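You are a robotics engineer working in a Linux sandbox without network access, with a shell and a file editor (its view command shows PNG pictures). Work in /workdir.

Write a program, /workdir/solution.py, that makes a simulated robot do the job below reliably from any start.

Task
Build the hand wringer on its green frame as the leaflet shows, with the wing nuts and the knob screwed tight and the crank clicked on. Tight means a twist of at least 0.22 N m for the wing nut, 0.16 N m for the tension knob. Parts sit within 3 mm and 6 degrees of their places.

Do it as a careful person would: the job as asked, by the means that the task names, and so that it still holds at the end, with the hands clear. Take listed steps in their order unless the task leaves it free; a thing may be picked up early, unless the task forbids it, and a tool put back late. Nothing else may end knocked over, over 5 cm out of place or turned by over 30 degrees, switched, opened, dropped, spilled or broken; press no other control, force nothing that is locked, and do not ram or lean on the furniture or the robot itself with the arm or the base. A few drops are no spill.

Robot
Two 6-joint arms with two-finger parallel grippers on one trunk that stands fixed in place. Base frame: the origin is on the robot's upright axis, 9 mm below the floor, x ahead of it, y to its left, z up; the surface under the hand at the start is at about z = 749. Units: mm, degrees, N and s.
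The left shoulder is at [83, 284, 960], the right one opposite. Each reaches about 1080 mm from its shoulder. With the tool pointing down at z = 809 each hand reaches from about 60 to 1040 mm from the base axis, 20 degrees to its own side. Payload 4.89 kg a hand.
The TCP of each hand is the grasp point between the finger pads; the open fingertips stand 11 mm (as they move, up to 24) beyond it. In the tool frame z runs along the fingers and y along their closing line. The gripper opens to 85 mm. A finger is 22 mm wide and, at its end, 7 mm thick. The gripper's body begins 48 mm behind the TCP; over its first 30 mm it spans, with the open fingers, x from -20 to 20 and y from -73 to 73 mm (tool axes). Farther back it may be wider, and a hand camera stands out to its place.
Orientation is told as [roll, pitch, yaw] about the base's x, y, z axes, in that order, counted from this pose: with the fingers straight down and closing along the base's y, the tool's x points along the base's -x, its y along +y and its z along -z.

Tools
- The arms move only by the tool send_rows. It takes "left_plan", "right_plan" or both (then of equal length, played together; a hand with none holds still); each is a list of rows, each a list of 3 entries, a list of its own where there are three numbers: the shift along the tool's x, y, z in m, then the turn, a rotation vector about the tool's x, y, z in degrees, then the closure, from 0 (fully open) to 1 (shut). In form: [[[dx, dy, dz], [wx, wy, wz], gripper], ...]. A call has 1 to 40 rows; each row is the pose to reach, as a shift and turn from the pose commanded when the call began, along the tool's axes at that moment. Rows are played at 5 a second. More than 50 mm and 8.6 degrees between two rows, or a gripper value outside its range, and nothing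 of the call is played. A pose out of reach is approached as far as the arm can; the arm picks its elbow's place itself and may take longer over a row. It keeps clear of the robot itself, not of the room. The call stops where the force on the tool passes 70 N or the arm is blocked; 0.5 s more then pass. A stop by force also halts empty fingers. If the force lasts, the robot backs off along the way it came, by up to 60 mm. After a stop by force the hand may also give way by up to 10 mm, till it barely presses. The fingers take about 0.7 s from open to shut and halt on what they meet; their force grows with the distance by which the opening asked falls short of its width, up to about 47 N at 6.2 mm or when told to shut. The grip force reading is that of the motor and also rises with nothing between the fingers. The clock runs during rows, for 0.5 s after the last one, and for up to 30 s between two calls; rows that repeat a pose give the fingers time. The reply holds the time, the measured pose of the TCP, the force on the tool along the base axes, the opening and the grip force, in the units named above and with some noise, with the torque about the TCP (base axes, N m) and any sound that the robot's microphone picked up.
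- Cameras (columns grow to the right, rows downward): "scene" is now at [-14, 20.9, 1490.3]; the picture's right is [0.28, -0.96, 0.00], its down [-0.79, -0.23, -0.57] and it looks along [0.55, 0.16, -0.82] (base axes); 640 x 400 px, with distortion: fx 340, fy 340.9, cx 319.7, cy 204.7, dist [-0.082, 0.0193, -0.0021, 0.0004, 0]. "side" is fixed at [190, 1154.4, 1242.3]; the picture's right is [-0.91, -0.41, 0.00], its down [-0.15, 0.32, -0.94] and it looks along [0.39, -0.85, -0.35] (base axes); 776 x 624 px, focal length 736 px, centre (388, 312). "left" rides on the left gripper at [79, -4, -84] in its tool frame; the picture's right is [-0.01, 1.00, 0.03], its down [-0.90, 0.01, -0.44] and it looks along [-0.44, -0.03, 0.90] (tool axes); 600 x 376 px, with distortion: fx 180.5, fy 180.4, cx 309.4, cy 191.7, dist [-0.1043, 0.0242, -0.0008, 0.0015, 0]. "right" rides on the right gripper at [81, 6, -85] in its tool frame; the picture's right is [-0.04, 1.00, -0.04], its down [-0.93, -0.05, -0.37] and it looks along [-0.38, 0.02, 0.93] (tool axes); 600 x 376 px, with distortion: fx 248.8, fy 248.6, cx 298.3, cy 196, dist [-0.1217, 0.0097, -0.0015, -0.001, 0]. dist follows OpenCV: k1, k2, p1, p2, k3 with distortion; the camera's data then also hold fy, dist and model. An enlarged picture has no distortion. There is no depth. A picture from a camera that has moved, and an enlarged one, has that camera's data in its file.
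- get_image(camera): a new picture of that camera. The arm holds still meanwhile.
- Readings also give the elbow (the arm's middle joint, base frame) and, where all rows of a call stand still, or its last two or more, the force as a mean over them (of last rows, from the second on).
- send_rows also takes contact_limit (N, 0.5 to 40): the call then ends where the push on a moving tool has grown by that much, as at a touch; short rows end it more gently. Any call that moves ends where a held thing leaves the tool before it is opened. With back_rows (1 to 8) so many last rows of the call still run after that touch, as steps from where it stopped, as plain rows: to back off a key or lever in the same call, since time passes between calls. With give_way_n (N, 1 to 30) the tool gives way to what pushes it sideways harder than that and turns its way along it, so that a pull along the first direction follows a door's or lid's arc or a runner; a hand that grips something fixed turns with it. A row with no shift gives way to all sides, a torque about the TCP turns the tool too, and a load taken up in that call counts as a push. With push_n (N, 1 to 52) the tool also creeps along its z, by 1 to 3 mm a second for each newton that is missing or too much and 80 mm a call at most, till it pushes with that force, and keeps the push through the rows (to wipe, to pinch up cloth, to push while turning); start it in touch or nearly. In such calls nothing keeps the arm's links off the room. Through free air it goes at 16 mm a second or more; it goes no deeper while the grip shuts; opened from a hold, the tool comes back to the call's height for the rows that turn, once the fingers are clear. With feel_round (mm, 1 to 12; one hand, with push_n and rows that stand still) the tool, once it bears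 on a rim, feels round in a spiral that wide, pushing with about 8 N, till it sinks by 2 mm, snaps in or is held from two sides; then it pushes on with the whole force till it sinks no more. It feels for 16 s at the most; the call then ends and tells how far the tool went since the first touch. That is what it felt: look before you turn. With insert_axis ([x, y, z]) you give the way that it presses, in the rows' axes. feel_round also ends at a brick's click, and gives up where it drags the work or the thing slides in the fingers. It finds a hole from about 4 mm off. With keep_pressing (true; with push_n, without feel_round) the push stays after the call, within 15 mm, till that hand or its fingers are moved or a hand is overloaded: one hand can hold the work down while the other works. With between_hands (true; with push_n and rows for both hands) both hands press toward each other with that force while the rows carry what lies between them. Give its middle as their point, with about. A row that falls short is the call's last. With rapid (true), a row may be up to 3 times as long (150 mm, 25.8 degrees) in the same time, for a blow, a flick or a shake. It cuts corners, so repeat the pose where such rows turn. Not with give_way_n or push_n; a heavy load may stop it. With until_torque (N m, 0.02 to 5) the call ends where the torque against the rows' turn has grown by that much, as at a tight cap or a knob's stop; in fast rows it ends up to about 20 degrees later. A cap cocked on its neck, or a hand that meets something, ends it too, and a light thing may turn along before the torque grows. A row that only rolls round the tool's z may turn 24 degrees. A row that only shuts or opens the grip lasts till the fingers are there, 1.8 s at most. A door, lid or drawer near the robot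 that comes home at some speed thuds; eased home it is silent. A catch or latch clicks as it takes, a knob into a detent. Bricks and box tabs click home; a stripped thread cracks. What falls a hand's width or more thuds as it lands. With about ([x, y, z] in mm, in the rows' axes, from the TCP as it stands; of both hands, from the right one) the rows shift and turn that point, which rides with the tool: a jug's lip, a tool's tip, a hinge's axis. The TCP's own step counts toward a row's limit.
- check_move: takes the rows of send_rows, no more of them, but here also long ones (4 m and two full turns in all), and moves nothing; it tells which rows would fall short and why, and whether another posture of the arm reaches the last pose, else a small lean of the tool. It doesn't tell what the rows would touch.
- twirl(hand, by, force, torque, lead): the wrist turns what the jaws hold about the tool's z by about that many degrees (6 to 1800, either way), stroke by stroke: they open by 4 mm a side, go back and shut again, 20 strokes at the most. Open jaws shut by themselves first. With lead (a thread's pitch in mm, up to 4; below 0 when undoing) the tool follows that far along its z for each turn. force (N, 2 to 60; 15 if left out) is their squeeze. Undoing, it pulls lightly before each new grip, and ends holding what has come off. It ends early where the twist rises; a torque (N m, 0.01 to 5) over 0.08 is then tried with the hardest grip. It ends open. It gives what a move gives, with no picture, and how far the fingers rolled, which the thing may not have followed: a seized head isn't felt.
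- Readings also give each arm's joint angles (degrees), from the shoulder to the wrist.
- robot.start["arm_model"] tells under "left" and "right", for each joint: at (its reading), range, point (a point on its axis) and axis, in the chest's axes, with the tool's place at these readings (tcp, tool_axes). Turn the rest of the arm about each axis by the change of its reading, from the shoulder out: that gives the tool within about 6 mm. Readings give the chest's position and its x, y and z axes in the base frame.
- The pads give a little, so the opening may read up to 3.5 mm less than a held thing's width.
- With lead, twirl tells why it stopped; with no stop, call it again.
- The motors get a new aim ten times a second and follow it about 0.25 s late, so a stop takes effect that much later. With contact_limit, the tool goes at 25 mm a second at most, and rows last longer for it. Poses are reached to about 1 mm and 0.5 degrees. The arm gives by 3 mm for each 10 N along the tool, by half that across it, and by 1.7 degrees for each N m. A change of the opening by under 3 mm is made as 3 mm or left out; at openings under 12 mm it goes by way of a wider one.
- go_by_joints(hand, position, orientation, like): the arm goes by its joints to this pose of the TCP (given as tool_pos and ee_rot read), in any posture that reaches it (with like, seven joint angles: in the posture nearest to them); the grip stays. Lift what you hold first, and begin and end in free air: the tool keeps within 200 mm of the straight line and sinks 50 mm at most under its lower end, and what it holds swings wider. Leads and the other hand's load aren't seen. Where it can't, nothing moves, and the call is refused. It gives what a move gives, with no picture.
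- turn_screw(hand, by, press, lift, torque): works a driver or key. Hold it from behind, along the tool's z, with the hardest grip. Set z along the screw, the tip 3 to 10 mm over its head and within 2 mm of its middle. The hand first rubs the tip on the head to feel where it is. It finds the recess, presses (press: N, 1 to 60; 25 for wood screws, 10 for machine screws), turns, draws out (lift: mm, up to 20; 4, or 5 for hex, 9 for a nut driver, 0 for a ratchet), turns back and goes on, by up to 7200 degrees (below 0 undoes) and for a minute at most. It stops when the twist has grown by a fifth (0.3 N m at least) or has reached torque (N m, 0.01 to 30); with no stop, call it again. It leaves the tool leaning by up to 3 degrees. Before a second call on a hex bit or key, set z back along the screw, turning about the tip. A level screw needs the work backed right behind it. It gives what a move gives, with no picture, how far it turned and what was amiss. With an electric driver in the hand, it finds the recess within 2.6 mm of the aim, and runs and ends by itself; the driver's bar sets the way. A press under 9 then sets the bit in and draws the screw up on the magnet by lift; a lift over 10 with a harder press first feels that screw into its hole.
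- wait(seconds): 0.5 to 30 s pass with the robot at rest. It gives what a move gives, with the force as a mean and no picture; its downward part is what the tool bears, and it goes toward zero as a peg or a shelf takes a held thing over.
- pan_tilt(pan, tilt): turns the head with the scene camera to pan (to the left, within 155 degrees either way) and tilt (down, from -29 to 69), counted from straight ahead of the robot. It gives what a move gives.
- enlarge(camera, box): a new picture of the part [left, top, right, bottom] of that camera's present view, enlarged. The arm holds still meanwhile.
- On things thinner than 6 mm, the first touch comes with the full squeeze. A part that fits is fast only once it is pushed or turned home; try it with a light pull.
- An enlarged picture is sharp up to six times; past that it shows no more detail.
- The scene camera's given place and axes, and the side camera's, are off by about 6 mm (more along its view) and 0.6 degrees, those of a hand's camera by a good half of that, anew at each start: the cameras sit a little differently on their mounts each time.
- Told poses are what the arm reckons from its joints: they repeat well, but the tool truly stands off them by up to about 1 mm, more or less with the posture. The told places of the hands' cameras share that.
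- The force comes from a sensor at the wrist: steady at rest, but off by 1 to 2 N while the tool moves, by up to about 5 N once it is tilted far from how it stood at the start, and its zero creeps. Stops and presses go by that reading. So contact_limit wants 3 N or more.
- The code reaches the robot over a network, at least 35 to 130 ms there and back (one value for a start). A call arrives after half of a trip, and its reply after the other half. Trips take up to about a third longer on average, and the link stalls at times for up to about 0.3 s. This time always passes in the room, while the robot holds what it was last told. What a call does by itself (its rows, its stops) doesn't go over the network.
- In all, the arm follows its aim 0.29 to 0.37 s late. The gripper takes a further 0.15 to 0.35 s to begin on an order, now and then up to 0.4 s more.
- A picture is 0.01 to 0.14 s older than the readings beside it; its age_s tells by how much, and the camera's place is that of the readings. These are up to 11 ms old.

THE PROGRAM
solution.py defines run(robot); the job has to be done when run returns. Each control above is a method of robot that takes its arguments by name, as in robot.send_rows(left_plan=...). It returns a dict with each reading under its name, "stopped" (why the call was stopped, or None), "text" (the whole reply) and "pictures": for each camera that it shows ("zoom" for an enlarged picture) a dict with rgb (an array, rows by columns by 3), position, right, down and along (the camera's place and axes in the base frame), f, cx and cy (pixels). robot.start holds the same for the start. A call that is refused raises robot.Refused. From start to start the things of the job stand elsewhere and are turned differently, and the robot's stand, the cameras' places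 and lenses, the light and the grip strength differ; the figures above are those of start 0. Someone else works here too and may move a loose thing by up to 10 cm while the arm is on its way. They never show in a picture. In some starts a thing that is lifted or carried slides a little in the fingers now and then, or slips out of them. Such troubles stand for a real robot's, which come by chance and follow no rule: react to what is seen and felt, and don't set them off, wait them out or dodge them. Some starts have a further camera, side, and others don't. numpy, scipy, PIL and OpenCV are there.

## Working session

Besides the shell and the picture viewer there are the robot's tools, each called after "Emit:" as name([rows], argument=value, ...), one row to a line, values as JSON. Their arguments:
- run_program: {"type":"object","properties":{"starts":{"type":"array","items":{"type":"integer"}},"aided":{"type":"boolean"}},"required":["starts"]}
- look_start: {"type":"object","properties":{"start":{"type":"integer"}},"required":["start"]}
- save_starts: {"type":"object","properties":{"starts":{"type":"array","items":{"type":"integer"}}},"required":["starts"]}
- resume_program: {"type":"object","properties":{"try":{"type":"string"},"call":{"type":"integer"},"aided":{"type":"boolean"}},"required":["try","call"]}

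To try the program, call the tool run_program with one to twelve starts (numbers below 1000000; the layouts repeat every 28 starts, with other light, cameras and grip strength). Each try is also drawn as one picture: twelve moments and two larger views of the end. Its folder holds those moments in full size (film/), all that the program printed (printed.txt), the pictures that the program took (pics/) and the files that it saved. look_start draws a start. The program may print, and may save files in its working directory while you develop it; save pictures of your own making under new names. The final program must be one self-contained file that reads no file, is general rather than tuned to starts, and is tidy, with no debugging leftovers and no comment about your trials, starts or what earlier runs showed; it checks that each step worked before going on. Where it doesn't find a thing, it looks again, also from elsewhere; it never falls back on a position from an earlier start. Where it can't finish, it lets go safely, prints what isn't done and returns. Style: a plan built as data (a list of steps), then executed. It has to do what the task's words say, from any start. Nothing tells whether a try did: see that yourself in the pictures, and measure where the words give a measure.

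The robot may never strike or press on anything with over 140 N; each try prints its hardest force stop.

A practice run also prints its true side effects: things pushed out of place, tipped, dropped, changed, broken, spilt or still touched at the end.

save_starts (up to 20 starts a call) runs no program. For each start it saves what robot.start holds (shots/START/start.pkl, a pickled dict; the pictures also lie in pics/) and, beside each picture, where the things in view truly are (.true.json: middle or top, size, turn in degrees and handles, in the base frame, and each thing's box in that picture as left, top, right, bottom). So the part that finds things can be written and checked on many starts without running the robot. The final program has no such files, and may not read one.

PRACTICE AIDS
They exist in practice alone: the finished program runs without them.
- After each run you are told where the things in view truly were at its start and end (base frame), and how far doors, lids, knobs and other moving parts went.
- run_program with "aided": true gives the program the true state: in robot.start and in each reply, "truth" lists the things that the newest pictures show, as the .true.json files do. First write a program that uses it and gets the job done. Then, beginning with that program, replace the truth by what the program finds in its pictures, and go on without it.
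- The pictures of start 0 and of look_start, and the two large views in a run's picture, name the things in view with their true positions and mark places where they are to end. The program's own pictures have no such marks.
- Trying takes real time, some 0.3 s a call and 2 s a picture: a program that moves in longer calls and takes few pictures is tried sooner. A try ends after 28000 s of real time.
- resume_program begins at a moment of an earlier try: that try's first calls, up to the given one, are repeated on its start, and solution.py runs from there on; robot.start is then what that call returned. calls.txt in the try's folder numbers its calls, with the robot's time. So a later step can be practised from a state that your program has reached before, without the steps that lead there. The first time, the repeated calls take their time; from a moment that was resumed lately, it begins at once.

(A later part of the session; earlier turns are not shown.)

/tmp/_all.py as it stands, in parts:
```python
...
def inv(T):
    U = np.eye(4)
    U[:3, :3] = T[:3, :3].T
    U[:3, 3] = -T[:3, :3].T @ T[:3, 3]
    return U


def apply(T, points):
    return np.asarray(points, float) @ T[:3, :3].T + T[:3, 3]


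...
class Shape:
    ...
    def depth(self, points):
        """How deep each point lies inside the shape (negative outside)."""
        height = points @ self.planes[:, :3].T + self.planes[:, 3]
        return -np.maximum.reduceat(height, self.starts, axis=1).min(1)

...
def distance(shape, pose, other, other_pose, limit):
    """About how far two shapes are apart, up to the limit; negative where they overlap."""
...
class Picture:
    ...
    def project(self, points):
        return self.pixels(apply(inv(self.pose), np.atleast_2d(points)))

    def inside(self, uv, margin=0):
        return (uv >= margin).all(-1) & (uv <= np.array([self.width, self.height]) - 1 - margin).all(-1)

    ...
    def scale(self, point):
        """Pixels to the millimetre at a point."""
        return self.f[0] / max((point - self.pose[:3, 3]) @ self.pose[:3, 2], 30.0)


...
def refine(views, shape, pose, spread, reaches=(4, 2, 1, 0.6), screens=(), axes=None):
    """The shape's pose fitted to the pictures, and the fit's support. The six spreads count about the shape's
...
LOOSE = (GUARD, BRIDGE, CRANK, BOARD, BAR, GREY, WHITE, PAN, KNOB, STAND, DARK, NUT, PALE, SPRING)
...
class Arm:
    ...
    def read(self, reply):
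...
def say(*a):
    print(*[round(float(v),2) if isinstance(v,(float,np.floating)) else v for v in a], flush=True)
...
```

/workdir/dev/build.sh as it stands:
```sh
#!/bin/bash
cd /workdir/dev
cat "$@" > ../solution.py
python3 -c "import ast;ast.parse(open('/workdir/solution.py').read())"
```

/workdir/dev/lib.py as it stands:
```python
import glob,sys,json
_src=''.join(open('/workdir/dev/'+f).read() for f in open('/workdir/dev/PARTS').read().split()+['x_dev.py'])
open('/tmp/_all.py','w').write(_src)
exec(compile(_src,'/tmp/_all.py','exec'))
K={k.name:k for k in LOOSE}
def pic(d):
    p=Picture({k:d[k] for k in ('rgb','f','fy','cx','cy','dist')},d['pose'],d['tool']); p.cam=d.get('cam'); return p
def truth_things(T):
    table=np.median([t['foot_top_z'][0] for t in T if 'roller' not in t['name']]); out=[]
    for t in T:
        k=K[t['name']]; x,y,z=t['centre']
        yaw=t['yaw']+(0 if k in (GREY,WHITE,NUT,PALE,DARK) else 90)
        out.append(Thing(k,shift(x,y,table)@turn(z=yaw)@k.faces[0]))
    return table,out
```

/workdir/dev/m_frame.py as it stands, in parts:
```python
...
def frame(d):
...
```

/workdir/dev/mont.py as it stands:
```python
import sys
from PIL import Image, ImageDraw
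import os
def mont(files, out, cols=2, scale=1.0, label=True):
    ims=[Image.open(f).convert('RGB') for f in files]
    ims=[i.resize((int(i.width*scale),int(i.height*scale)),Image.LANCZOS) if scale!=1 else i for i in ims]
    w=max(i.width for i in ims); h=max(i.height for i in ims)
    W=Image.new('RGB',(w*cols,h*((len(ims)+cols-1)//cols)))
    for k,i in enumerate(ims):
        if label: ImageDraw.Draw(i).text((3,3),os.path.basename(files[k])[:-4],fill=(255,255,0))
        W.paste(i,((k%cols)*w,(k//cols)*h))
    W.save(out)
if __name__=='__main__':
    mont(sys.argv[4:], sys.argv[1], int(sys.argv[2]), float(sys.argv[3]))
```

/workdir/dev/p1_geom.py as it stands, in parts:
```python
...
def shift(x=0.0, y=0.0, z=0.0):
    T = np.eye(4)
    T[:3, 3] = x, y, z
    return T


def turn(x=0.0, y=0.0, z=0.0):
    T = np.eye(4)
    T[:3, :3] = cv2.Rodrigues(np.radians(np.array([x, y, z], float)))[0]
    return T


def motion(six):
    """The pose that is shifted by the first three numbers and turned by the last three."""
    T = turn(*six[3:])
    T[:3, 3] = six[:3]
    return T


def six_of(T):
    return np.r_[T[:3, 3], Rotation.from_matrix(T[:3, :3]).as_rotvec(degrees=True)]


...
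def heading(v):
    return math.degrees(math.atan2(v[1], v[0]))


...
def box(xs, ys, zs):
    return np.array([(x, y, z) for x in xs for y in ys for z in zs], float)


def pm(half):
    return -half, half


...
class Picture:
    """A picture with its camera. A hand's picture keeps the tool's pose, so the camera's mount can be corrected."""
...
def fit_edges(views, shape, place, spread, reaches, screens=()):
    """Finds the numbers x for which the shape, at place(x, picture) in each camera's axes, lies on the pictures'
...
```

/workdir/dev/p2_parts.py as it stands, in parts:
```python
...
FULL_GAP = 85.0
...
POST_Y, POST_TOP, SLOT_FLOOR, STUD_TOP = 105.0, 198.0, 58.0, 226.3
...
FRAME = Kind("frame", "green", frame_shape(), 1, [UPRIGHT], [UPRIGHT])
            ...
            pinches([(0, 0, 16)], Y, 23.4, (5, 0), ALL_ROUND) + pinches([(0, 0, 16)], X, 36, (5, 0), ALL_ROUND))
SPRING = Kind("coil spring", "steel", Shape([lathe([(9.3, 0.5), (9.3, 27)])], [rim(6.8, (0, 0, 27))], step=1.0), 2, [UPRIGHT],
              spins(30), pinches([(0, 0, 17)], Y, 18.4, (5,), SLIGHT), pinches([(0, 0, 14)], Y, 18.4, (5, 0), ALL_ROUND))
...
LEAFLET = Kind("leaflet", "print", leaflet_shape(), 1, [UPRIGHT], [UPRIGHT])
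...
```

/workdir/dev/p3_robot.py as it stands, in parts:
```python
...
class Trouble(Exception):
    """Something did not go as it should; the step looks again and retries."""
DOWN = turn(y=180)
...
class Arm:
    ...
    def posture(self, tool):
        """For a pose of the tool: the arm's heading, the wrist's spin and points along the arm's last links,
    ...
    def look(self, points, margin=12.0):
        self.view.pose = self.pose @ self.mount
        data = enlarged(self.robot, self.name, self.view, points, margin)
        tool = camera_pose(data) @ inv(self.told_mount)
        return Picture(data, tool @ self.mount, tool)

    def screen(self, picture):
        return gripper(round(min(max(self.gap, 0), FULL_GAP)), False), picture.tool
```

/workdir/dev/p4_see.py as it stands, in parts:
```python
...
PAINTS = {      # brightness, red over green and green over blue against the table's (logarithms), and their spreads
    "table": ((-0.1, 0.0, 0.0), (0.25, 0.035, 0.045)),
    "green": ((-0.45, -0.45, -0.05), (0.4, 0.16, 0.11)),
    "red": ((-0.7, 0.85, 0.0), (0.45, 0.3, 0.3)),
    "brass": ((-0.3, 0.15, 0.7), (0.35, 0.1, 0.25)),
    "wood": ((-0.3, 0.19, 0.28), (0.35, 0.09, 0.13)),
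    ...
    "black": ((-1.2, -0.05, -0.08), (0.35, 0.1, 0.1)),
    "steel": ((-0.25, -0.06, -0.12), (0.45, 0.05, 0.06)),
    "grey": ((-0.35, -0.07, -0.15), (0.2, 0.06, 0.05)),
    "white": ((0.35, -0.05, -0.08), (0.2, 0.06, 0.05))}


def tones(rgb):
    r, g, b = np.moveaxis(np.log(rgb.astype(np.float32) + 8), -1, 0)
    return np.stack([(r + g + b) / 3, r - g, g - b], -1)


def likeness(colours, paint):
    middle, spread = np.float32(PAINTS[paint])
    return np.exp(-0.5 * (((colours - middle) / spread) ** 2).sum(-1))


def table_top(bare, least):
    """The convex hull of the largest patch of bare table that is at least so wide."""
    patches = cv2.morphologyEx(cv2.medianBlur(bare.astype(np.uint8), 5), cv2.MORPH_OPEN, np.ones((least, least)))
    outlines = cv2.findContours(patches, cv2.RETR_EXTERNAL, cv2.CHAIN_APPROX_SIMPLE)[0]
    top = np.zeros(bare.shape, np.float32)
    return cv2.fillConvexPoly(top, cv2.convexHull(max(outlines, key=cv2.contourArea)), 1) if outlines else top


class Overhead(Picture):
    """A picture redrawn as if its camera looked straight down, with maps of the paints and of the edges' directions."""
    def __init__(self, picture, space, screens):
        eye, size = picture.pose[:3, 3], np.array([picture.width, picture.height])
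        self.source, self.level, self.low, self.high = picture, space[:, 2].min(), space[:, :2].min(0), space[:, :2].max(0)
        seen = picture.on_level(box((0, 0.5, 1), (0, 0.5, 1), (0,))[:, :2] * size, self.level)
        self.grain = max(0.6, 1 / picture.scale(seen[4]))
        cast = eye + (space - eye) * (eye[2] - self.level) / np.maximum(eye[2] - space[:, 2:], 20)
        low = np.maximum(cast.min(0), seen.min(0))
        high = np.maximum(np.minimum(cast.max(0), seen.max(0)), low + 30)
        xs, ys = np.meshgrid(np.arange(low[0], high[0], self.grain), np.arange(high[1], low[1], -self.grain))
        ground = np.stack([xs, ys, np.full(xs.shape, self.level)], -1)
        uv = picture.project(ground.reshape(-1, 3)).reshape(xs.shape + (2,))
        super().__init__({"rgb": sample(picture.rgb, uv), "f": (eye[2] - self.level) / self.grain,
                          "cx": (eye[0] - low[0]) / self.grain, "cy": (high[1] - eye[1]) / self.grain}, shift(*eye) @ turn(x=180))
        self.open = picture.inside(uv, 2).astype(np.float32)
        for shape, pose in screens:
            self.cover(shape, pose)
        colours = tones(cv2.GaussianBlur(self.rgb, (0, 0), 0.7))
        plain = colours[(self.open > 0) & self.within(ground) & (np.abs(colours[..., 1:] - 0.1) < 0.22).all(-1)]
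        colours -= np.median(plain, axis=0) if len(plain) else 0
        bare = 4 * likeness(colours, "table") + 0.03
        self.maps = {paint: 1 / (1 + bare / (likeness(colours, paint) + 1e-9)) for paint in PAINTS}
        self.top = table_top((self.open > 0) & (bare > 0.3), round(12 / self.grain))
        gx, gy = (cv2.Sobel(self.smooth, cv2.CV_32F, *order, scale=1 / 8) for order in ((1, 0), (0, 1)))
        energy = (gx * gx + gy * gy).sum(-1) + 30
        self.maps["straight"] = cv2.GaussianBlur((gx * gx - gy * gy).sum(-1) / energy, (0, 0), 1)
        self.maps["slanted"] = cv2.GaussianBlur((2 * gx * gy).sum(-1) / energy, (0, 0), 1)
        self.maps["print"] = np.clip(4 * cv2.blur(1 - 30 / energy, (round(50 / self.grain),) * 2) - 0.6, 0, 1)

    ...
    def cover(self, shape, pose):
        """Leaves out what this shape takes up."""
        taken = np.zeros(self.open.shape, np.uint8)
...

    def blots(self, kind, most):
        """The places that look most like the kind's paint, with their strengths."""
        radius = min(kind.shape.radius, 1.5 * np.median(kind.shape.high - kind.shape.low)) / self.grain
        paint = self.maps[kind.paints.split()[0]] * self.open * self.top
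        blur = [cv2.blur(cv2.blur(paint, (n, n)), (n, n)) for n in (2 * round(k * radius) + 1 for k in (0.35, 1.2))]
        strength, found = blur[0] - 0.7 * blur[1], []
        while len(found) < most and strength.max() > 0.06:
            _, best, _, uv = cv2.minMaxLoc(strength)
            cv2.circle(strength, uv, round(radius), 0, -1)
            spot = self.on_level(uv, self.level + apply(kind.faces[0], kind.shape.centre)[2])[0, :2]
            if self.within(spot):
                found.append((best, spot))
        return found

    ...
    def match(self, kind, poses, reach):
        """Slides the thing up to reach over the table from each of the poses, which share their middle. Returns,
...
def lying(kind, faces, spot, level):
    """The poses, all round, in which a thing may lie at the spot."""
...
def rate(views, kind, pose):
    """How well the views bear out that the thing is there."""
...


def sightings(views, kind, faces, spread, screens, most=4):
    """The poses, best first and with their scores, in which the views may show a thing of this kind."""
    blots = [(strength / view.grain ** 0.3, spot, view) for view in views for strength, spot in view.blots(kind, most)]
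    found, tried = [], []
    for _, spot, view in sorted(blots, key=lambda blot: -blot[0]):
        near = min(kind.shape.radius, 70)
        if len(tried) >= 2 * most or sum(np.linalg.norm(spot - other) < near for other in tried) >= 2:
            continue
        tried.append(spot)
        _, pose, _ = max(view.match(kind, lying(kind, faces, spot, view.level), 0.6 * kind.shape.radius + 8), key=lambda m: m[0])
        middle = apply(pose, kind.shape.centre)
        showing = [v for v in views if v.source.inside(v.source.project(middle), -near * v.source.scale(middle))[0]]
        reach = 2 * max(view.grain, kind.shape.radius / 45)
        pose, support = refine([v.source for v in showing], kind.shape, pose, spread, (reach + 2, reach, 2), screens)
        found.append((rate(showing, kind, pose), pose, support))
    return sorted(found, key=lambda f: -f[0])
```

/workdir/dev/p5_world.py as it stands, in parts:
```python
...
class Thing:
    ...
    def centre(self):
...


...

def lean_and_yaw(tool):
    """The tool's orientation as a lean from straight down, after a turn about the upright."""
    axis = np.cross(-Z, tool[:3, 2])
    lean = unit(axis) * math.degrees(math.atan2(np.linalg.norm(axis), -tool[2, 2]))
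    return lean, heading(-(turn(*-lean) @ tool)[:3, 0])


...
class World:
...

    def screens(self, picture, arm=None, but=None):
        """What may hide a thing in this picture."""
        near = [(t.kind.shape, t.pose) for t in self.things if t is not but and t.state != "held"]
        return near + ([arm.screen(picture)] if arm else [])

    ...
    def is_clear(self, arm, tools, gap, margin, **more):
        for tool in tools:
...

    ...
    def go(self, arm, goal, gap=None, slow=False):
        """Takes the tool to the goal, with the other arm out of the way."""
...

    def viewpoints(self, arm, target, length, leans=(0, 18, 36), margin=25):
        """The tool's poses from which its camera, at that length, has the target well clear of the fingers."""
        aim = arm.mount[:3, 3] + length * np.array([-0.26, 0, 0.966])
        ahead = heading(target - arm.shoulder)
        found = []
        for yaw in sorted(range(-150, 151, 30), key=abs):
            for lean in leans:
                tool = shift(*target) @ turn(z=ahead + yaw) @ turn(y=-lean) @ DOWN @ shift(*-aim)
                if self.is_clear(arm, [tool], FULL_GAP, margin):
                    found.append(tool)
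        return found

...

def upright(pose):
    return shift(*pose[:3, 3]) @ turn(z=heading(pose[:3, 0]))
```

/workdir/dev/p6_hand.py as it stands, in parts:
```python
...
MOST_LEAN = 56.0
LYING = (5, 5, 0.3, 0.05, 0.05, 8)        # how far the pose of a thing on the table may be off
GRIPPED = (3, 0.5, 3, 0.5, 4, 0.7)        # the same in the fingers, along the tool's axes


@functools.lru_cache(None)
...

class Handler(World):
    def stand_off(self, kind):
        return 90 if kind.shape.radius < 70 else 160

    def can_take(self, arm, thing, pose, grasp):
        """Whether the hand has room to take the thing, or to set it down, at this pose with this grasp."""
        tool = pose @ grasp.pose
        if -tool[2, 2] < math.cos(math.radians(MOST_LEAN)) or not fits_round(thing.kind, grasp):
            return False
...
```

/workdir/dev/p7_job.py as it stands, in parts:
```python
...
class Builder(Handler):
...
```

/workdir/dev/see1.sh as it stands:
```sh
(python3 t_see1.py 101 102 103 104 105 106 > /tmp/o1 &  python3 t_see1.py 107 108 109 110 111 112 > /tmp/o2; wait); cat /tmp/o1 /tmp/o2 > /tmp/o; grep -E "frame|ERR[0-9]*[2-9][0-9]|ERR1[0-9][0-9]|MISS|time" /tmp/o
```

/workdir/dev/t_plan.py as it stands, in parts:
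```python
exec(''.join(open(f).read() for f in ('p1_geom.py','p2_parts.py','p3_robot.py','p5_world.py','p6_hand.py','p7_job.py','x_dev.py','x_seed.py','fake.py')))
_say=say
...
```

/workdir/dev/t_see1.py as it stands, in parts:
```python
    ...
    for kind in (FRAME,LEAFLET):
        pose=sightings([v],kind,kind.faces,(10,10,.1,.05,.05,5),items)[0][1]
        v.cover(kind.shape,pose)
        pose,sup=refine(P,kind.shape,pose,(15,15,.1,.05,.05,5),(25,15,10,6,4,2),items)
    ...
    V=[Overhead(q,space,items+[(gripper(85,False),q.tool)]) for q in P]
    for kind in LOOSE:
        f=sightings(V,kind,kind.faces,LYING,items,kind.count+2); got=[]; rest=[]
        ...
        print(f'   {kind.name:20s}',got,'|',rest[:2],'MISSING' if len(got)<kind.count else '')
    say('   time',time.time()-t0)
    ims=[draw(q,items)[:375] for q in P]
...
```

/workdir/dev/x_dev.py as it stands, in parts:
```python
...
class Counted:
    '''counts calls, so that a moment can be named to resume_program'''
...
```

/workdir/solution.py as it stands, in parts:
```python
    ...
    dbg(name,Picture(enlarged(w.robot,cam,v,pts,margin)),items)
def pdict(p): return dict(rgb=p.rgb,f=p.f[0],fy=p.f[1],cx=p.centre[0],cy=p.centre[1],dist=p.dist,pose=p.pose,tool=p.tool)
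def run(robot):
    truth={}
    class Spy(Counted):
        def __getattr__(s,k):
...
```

View /tmp/a.png

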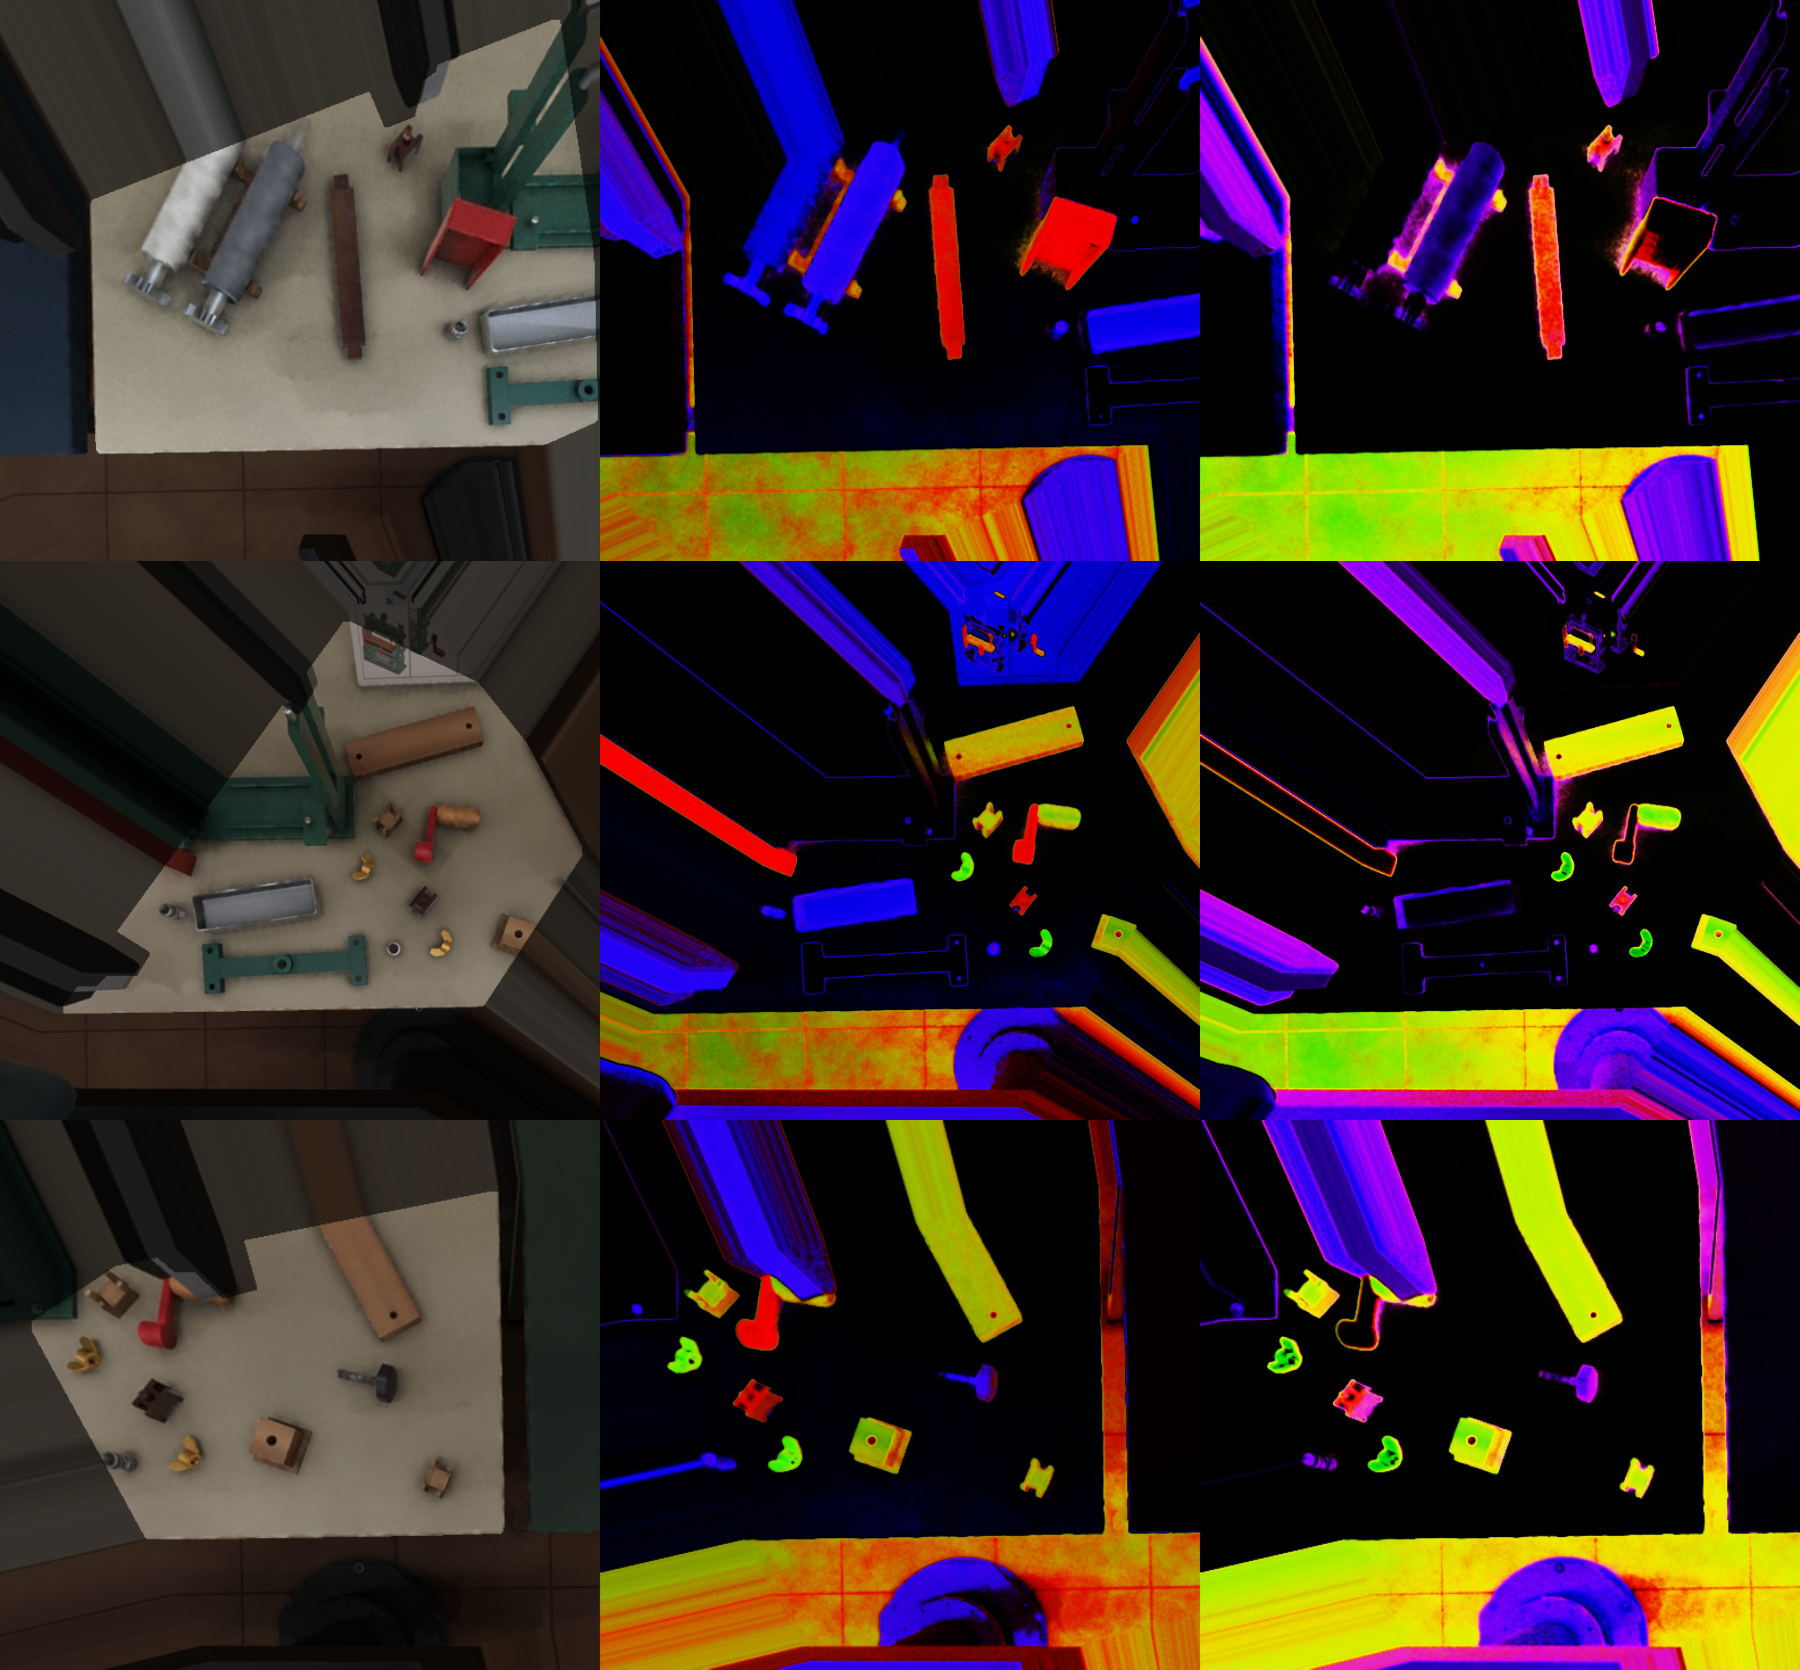

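```bash
cd /workdir/dev; python3 - <<'E'
s=open('p4_see.py').read()
s=s.replace('''        bare = 4 * likeness(colours, "table") + 0.03
        self.maps = {paint: 1 / (1 + bare / (likeness(colours, paint) + 1e-9)) for paint in PAINTS}
        self.top = table_top((self.open > 0) & (bare > 0.3), round(12 / self.grain))
''','''        like = {paint: likeness(colours, paint) for paint in PAINTS}
        rivals = 4 * like["table"] + 0.3 * np.max(list(like.values()), axis=0) + 0.01
        self.maps = {paint: like[paint] / (0.7 * like[paint] + rivals) for paint in PAINTS}
        self.top = table_top((self.open > 0) & (like["table"] > 0.07), round(12 / self.grain))
''')
a=s.index('def sightings')
s=s[:a]+'''def overlap(shape, pose, other, other_pose):
    middle = apply(inv(other_pose) @ pose, [shape.solids[0].mean(0)])
    return other.depth(middle)[0] > -2 or distance(shape, pose, other, other_pose, 1) < -3


def sightings(views, kind, faces, screens, most):
    """Poses, with their scores, in which the views may show a thing of this kind."""
    blots = [(strength / view.grain ** 0.3, spot, view) for view in views for strength, spot in view.blots(kind, most)]
    shape, found, tried = kind.shape, [], []
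    near = min(shape.radius, 60)
    for _, spot, view in sorted(blots, key=lambda blot: -blot[0]):
        if len(tried) >= 2 * most or sum(np.linalg.norm(spot - other) < near for other in tried) >= 2 \\
                or any(score > 0.65 and shape.depth(apply(inv(pose), [spot]))[0] > -8 for score, pose in found):
            continue
        tried.append(spot)
        _, pose, _ = max(view.match(kind, lying(kind, faces, spot[:2], view.level), 0.7 * shape.radius + 8), key=lambda m: m[0])
        middle = apply(pose, shape.centre)
        showing = [v for v in views if v.source.inside(v.source.project(middle), -near * v.source.scale(middle))[0]]
        reach = 2 * max(view.grain, shape.radius / 45)
        pose, _ = refine([v.source for v in showing], shape, pose, LYING, (reach + 2, reach, 2), screens)
        found.append((rate(showing, kind, pose), pose))
    return found


def search(views, wanted, known, leasts=(0.6, 0.5, 0.42)):
    """Looks for the wanted kinds (one entry a thing) among the known shapes; returns the kinds and poses found."""
    wanted, known, found = list(wanted), list(known), []
    for least in leasts:
        kinds = [kind for kind in dict.fromkeys(wanted) if least < 0.6 or kind.shape.radius > 35]
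        rated = [(*seen, kind) for kind in kinds for seen in sightings(views, kind, kind.faces, known, wanted.count(kind) + 1)]
        for score, pose, kind in sorted(rated, key=lambda r: -r[0]):
            if score > least and kind in wanted and not any(overlap(kind.shape, pose, *other) for other in known):
                wanted.remove(kind)
                known.append((kind.shape, pose))
                found.append((kind, pose, score))
                for view in views:
                    view.cover(kind.shape, pose)
    return found
'''
s=s.replace("apply(kind.faces[0], kind.shape.centre)[2])[0, :2]","apply(kind.faces[0], kind.shape.centre)[2])[0]")
s=s.replace('''def tones(rgb)''','''LYING = (5, 5, 0.3, 0.05, 0.05, 8)        # how far the pose of a thing on the table may be off


def tones(rgb)''').replace('}\n\n\nLYING','}\nLYING')
open('p4_see.py','w').write(s)
s=open('p6_hand.py').read()
s=s.replace("LYING = (5, 5, 0.3, 0.05, 0.05, 8)        # how far the pose of a thing on the table may be off\n","")
open('p6_hand.py','w').write(s)
s=open('t_see1.py').read()
s=s.replace("pose=sightings([v],kind,kind.faces,(10,10,.1,.05,.05,5),items)[0][1]\n        v.cover(kind.shape,pose)","pose=search([v],[kind],items,(0.28,))[0][1]")
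a=s.index("    for kind in LOOSE"); b=s.index("    say('   time'")
s=s[:a]+'''    F=search(V,[k for k in LOOSE for _ in range(k.count)],items); out=[]
    for kind in LOOSE:
        got=[]
        for k,pose,score in F:
            if k is kind:
                items.append((kind.shape,pose)); c=apply(pose,kind.shape.centre)
                e=min([np.linalg.norm((t.centre-c)[:2]) for t in things if t.kind is kind] or [0])
                got.append(f'{score*100:.0f}'+(f'!ERR{e:.0f}' if e>12 else ''))
        out.append(kind.name.split()[0 if 'block' in kind.name or 'roller' in kind.name else -1]+' '+','.join(got)+(' MISSING' if len(got)<kind.count else ''))
    print('  =>','; '.join(out))
'''+s[b:]
open('t_see1.py','w').write(s)
E
sed -i 's/grep -E .*/grep -E "frame|=>|time" \/tmp\/o/' see1.sh; bash see1.sh
```

```text
101 frame 0.5 [590.24 118.32 735.97  -0.     0.02  -2.33]
  => guard 78; bridge 74; crank 70; board 79,77; bar 77; grey 65; white 65; pan 68; knob 56; stand 79; dark 58,54; nut 62,57; pale 58,44; spring 44 MISSING
   time 20.56
107 frame 0.55 [486.77 210.6  736.06  -0.01  -0.     1.73]
  => guard 83; bridge 73; crank 61; board 81,76; bar 70; grey 61; white 56; pan 71; knob 55; stand 78; dark 60,46; nut 65,63; pale 61,52; spring 45 MISSING
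   time 21.31
108 frame 0.39 [522.04 149.82 730.96   0.03   0.     0.51]
  => guard 85; bridge 72; crank 61; board 81,79; bar 74; grey 63; white 61; pan 66; knob 56; stand 77; dark 52,51; nut 71,57; pale 61,49; spring 63,46
   time 15.63Traceback (most recent call last):
  File "/workdir/dev/t_see1.py", line 9, in <module>
    pose=search([v],[kind],items,(0.28,))[0][1]
         ~~~~~~~~~~~~~~~~~~~~~~~~~~~~~~~~^^^
IndexError: list index out of range
Traceback (most recent call last):
  File "/workdir/dev/t_see1.py", line 9, in <module>
    pose=search([v],[kind],items,(0.28,))[0][1]
         ~~~~~~~~~~~~~~~~~~~~~~~~~~~~~~~~^^^
IndexError: list index out of range
```

```bash
cd /workdir/dev; python3 - <<'E'
s=open('p4_see.py').read()
s=s.replace("* self.open * self.top","* self.open * (1 if kind is LEAFLET else self.top)").replace("wanted.count(kind) + 1)","wanted.count(kind) + 2)")
s=s.replace('''        self.maps["print"]''','''        neutral = np.exp(-0.5 * (((colours[..., 1:] + 0.05) / 0.15) ** 2).sum(-1))
        self.maps["wire"] = np.maximum(self.maps["steel"], np.maximum(self.maps["black"], (1 - 30 / energy) * neutral))
        self.maps["print"]''')
open('p4_see.py','w').write(s)
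E
sed -i 's/"coil spring", "steel"/"coil spring", "wire"/' p2_parts.py; bash see1.sh | grep -v time
```

```text
101 frame 0.5 [590.24 118.32 735.97  -0.     0.02  -2.33]
  => guard 78; bridge 74; crank 70; board 79,77; bar 77; grey 65; white 65; pan 68; knob 56; stand 79; dark 58,54; nut 62,57; pale 58,44; spring 53,50
102 frame 0.69 [561.9  266.17 738.02   0.01   0.04   0.9 ]
  => guard 73; bridge 73; crank 67; board 82,80; bar 78; grey 54; white 47; pan 60; knob 50; stand  MISSING; dark 53,46; nut 67 MISSING; pale 48 MISSING; spring 55,52
103 frame 0.54 [617.59 253.31 745.98   0.    -0.04  -4.11]
  => guard 75; bridge 72; crank 63; board 77,75; bar 72; grey 60; white 55; pan 64; knob 59; stand 68; dark 58,52; nut 63,51; pale 53,50; spring 61,45
104 frame 0.59 [784.56 262.61 743.05   0.01   0.04   3.73]
  => guard 84; bridge 66; crank 56; board 80,68; bar 75; grey 62; white 56; pan 69; knob  MISSING; stand 66; dark 54,42!ERR278; nut 46,43; pale 58,48; spring 49,46!ERR677
105 frame 0.7 [701.88 240.89 748.08   0.03   0.01  -4.25]
  => guard 79; bridge 67; crank 59; board 75,45!ERR42; bar 77; grey 64; white 64; pan 67; knob 51; stand 65; dark 56,51; nut 69,66; pale 51,51; spring 64,53
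106 frame 0.76 [780.07 193.68 749.14   0.03  -0.01   5.58]
  => guard 77; bridge 78; crank 69; board 85,82; bar 77; grey  MISSING; white  MISSING; pan 53; knob 50; stand 65; dark 62,60; nut 66,59; pale 59,56; spring 51,48
107 frame 0.55 [486.77 210.6  736.06  -0.01  -0.     1.73]
  => guard 83; bridge 73; crank 61; board 81,76; bar 71; grey 61; white 56; pan 71; knob 55; stand 78; dark 60,46; nut 65,63; pale 61,52; spring 49 MISSING
108 frame 0.39 [522.04 149.82 730.96   0.03   0.     0.51]
  => guard 85; bridge 72; crank 61; board 81,79; bar 74; grey 63; white 61; pan 66; knob 56; stand 77; dark 52,51; nut 71,57; pale 61,49; spring 70,57
109 frame 0.66 [737.11 228.97 740.04  -0.01  -0.05   6.15]
  => guard 80; bridge 76; crank 76; board 85,83; bar 82; grey 56; white  MISSING; pan 66; knob 56; stand 65; dark 63,63; nut 64,63; pale 55,52; spring 57,54
110 frame 0.49 [567.47 221.08 732.95   0.     0.03   0.77]
  => guard 45; bridge 80; crank 62; board 76 MISSING; bar 71; grey 64; white 64; pan 66; knob 61; stand 61; dark 51,47; nut 52,47; pale 55,46; spring 52,50
111 frame 0.59 [598.71 197.   736.98   0.03   0.02  -0.31]
  => guard 77; bridge 73; crank 72; board 82,81; bar 77; grey 67; white 59; pan 69; knob 59; stand 69; dark 54,48!ERR270; nut 57,44; pale 52 MISSING; spring 63,50
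112 frame 0.67 [621.79 218.64 748.96  -0.02   0.06  -6.52]
  => guard 76; bridge 82; crank 76; board 83,80; bar 81; grey 68; white 68; pan 73; knob 67; stand 73; dark 60,59; nut 67,65; pale 59,59; spring 65,64
```

```bash
cd /workdir; python3 dev/mont.py /tmp/a.png 2 0.8 /tmp/s102.png /tmp/s104.png /tmp/s106.png /tmp/s110.png
```

```text
(no output)
```

View /tmp/a.png

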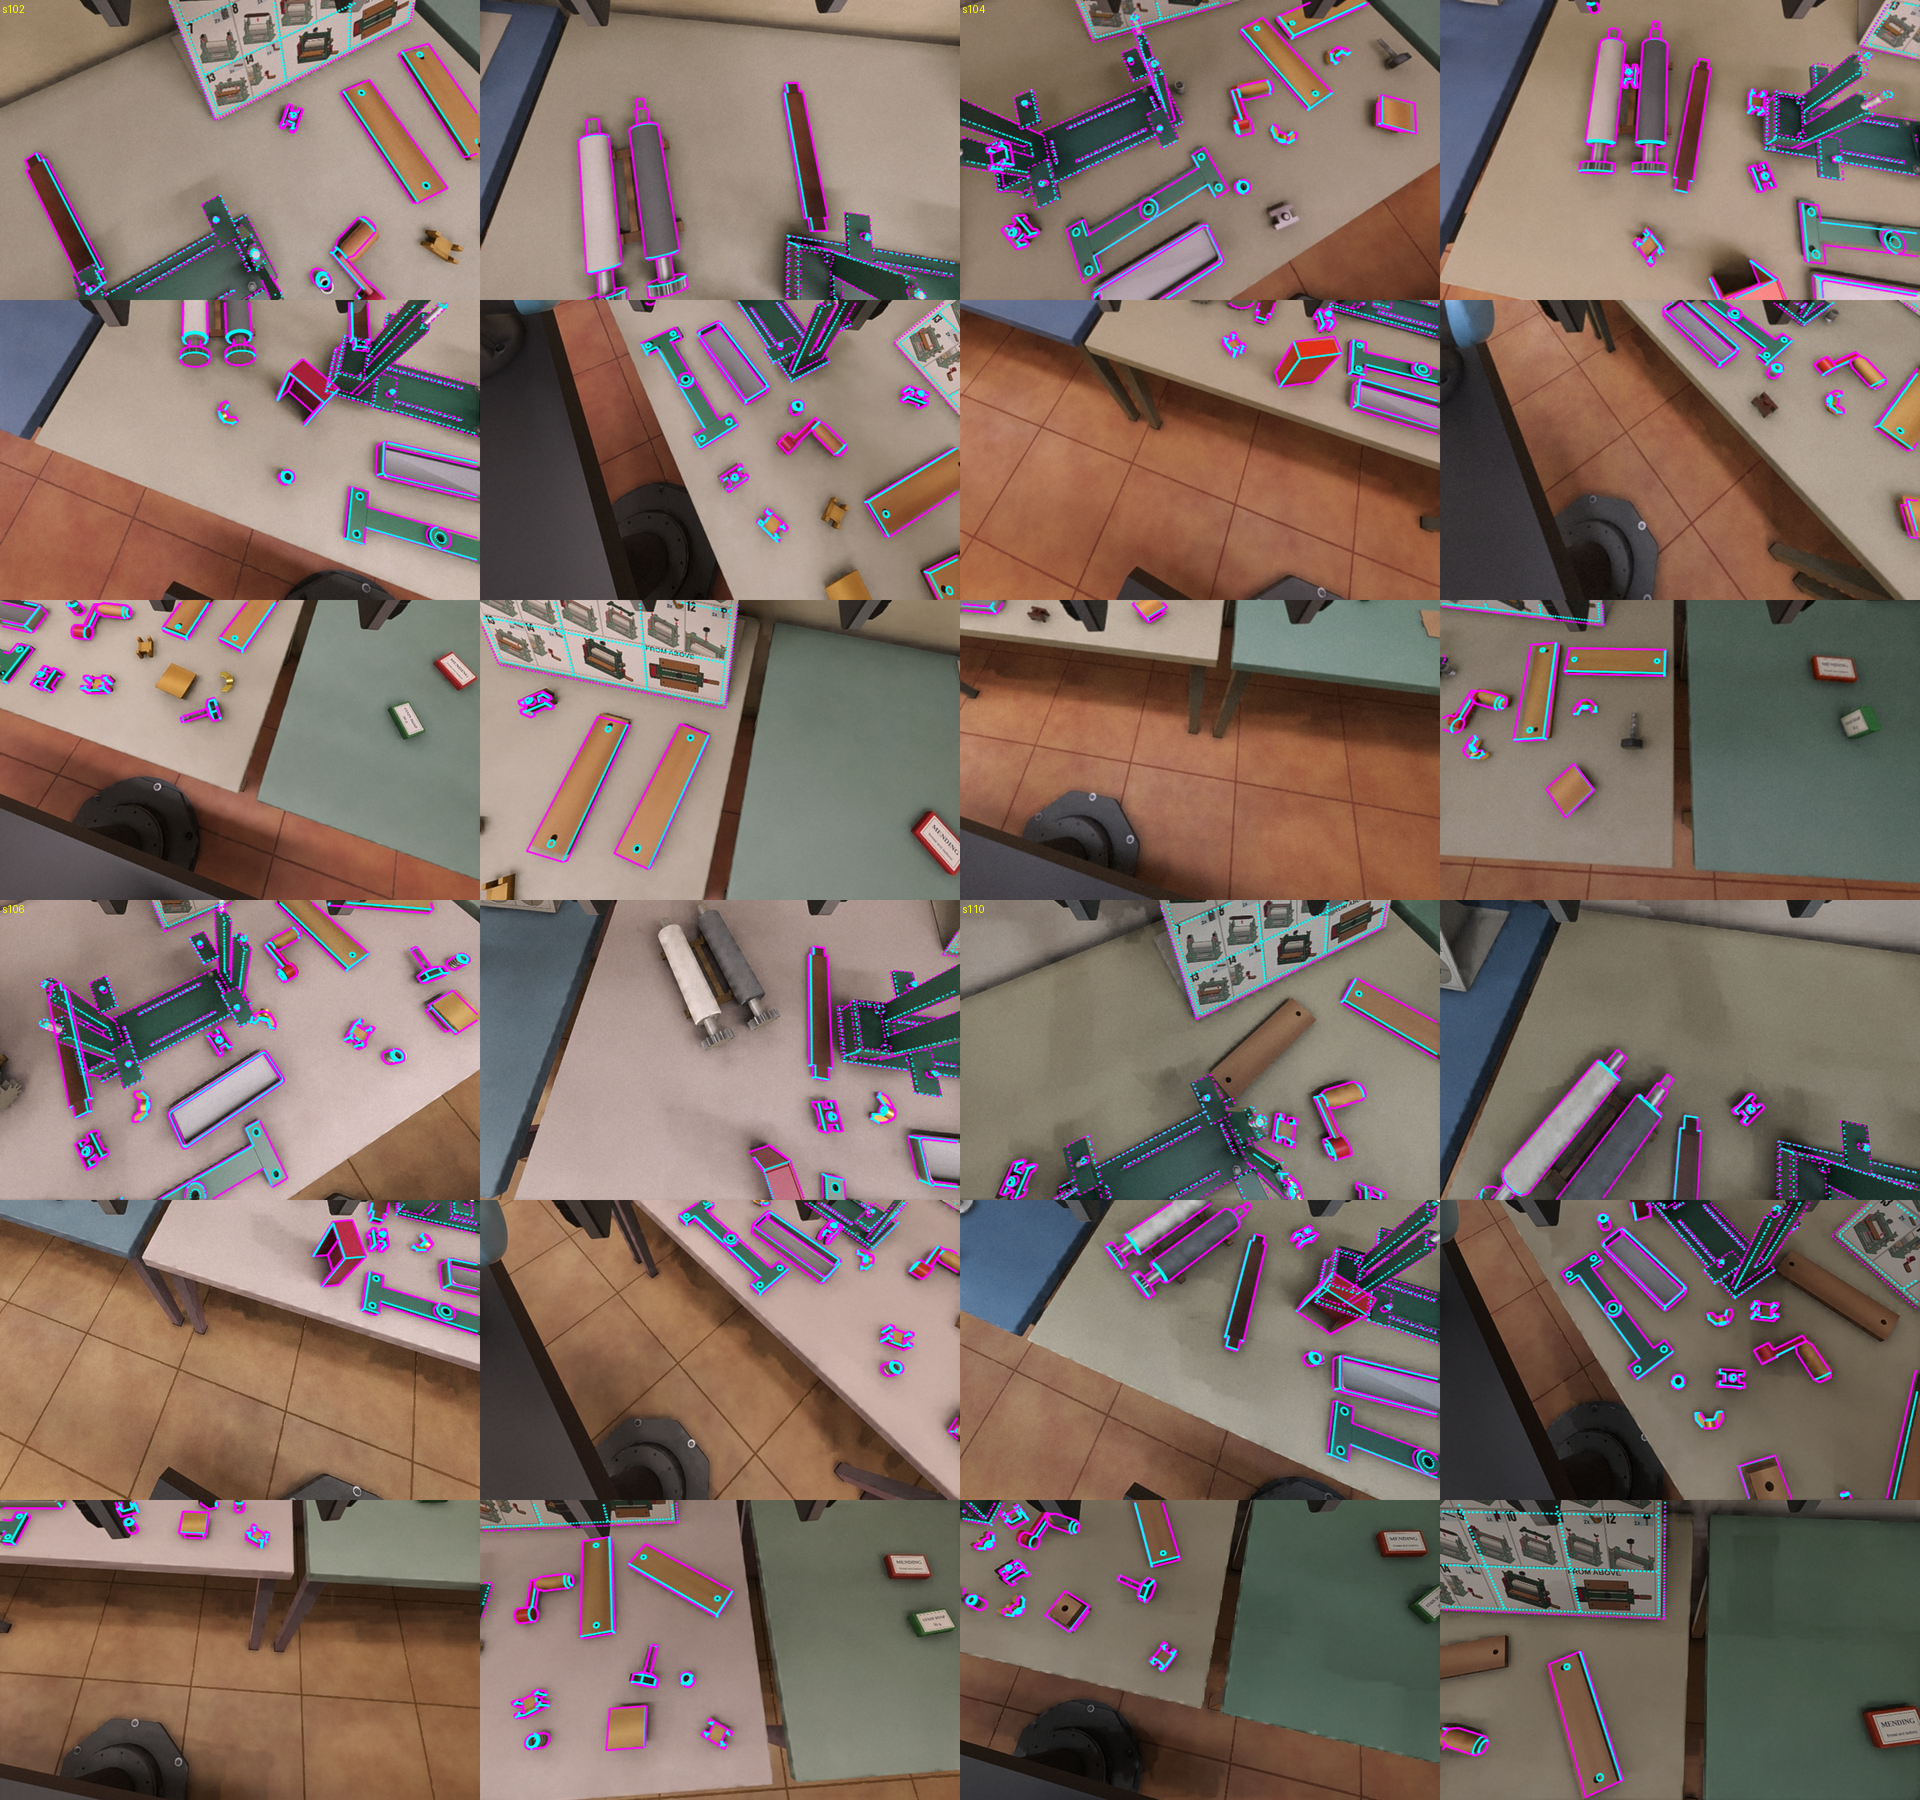

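```bash
cd /workdir/dev; python3 - <<'E'
s=open('p4_see.py').read()
s=s.replace('''"steel": ((-0.25, -0.06, -0.12), (0.45, 0.05, 0.06))''','''"steel": ((-0.25, -0.08, -0.11), (0.45, 0.08, 0.08))''')
s=s.replace('''"grey": ((-0.35, -0.07, -0.15), (0.2, 0.06, 0.05))''','''"grey": ((-0.4, -0.09, -0.13), (0.22, 0.09, 0.08))''')
s=s.replace('''"white": ((0.35, -0.05, -0.08), (0.2, 0.06, 0.05))''','''"white": ((0.3, -0.07, -0.07), (0.22, 0.09, 0.08))''')
open('p4_see.py','w').write(s)
s=open('p5_world.py').read()
a=s.index('    def viewpoints')
head=s[:a].rstrip()+'\n'
head=head.replace('''def lean_and_yaw''','''def upright(pose):
    return shift(*pose[:3, 3]) @ turn(z=heading(pose[:3, 0]))


def lean_and_yaw''')
open('p5_world.py','w').write(head)
open('p5b_survey.py','w').write('''

# ---------------------------------------------------------------- looking round

class Surveyor(World):
    def viewpoints(self, arm, target, length, leans=(0, 18, 36), margin=25):
        """The tool's poses from which its camera, at that length, has the target well clear of the fingers."""
        aim = arm.mount[:3, 3] + length * np.array([-0.26, 0, 0.966])
        for yaw, lean in itertools.product(sorted(range(-150, 181, 30), key=abs), leans):
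            tool = shift(*target) @ turn(z=yaw) @ turn(y=-lean) @ DOWN @ shift(*-aim)
            if self.is_clear(arm, [tool], FULL_GAP, margin) and abs(arm.posture(tool)[1]) < 160:
                yield tool

    def overhead(self, picture, space, arm=None, but=None):
        return Overhead(picture, space, self.screens(picture, arm, but))

    def find_frame(self):
        """Finds the frame and the leaflet roughly, with the head's camera."""
        for arm in self.arms:
            self.go(arm, None, FULL_GAP)
        space = box((350, 1150), (-400, 600), (self.table, self.table + 260))
        for pan, tilt in ((12, 50), (-5, 42), (25, 56)):
            self.robot.pan_tilt(pan=pan, tilt=tilt)
            view = self.overhead(Picture(self.robot.get_image(camera="scene")["pictures"]["scene"]), space)
            keep("scene", view.source)
            for kind, least in ((FRAME, 0.4), (LEAFLET, 0.28)):
                if not self.of(kind):
                    self.things += [Thing(kind, pose, "fixed") for _, pose, _ in search([view], [kind], [], (least,))]
            if len(self.things) == 2:
                break
        if not self.of(FRAME):
            raise Trouble("the frame is not in sight")
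        self.frame = self.of(FRAME)[0]

    def calibrate(self):
        """Finds the frame exactly, and how each hand's camera truly sits, from views of the frame all round."""
        views = []
        for arm in self.arms:
            choice, tools = list(self.viewpoints(arm, self.frame.centre, 390, margin=40)), []
            while choice and len(tools) < 4:
                def spread(T):
                    turns = np.array([U[:3, :3] for U in tools + [T]])
                    d = turns - turns.mean(0)
                    return np.linalg.det(np.einsum("kij,kil->jl", d, d) + 0.01 * np.eye(3))
                tools.append(choice.pop(int(np.argmax([round(spread(T), 9) for T in choice]))))
            for tool in sorted(tools, key=lambda T: arm.side * arm.posture(T)[1]):
                try:
                    self.go(arm, tool, FULL_GAP)
                except Trouble:
                    continue
                picture = arm.look(self.frame.corners, 25)
                view = self.overhead(picture, self.around(self.frame.centre, 220, STUD_TOP), arm, self.frame)
                pose = view.match(FRAME, [self.frame.pose], 30)[0][1]
                pose, support = refine([picture], FRAME.shape, pose, (8, 8, 8, 0.3, 0.3, 2), (7, 5, 3, 2, 1), [arm.screen(picture)])
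                say("frame view", arm.name, support, six_of(pose))
                if support > 0.45:
                    self.frame.pose = upright(pose)
                    views.append((picture, arm))
        if len(views) < 3:
            raise Trouble("the frame does not show well enough")
        hand = {id(picture): self.arms.index(arm) for picture, arm in views}
        start = self.frame.pose

        def frame_pose(x):
            return start @ motion(np.r_[x[:3], 0, 0, x[3]])

        def mount(x, k):
            return self.arms[k].told_mount @ motion(x[4 + 6 * k:10 + 6 * k])
        x, errors, support = fit_edges(
            [picture for picture, _ in views], FRAME.shape,
            lambda x, p: inv(p.tool @ mount(x, hand[id(p)])) @ frame_pose(x),
            [8, 8, 8, 2] + [3, 3, 3, 0.4, 0.4, 0.4] * 2, (10, 7, 5, 3, 2, 1.2, 0.8))
        self.frame.pose = frame_pose(x)
        for k, arm in enumerate(self.arms):
            arm.mount = mount(x, k)
        for picture, arm in views:
            picture.pose = picture.tool @ arm.mount
            keep("cal", picture)
        say("calibrated", x[4:], errors.max(), support, six_of(self.frame.pose))
        return views

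    def around(self, point, reach, height=110):
        return box(pm(reach), pm(reach), (0, height)) + [point[0], point[1], self.table]

    def look_down(self, spot, length, half, turned=0):
        """A picture of the table round the spot from above, and the arm that took it; None if no hand gets there."""
        target = np.r_[spot[:2], self.table]
        for arm in sorted(self.arms, key=lambda arm: np.linalg.norm(arm.shoulder - target)):
            tools = list(itertools.islice(self.viewpoints(arm, target, length, (-10, 8, 25), 30), 4 * turned + 1))
            if tools:
                self.go(arm, tools[-1], FULL_GAP)
                return arm.look(apply(upright(shift(*(target - tools[-1][:3, 3])) @ tools[-1]), box(pm(0.6 * half), pm(half), (0,))), 0), arm
        return None

    def survey(self):
        self.find_frame()
        shots = self.calibrate()
        for offset in ((-160, -400), (90, -380), (-190, -20), (170, 0), (110, 400), (-160, 380)):
            shots.append(self.look_down(self.frame.pose[:2, 3] + offset, 470, 320))
            keep("sweep", shots[-1][0])
''')
s=open('p5_world.py').read()
s=s.replace('''    def screens(self''','''    def of(self, kind, state=None):
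        return [thing for thing in self.things if thing.kind is kind and state in (None, thing.state)]

    def screens(self''')
open('p5_world.py','w').write(s)
s=open('p6_hand.py').read().replace('class Handler(World)','class Handler(Surveyor)'); open('p6_hand.py','w').write(s)
open('x_dev.py','a').write('''KEPT=[]
def pdict(p): return dict(rgb=p.rgb,f=p.f[0],fy=p.f[1],cx=p.centre[0],cy=p.centre[1],dist=p.dist,pose=p.pose,tool=p.tool)
def keep(cam,p,**more): KEPT.append(dict(pdict(p),cam=cam,**more))
''')
E
cat > x_sweep.py <<'E'
def run(robot):
    truth={}
    class Spy(Counted):
        def __getattr__(s,k):
            f=Counted.__getattr__(s,k)
            def call(**a):
                r=f(**a)
                T=r.get('truth') or []
                for t in (T['things'] if isinstance(T,dict) else T): truth[(t['name'],*np.round(np.array(t['centre'][:2])/10))]=t
                return r
            return call
    w=Builder(Spy(robot))
    try: w.survey()
    finally: pickle.dump(dict(pics=KEPT,truth=list(truth.values()),things=[(t.kind.name,t.pose) for t in w.things]),open('sweep.pkl','wb'))
E
echo "p1_geom.py p2_parts.py p3_robot.py p4_see.py p5_world.py p5b_survey.py p6_hand.py p7_job.py" > PARTS
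./build.sh $(cat PARTS) x_dev.py x_sweep.py
```

```text
(no output)
```

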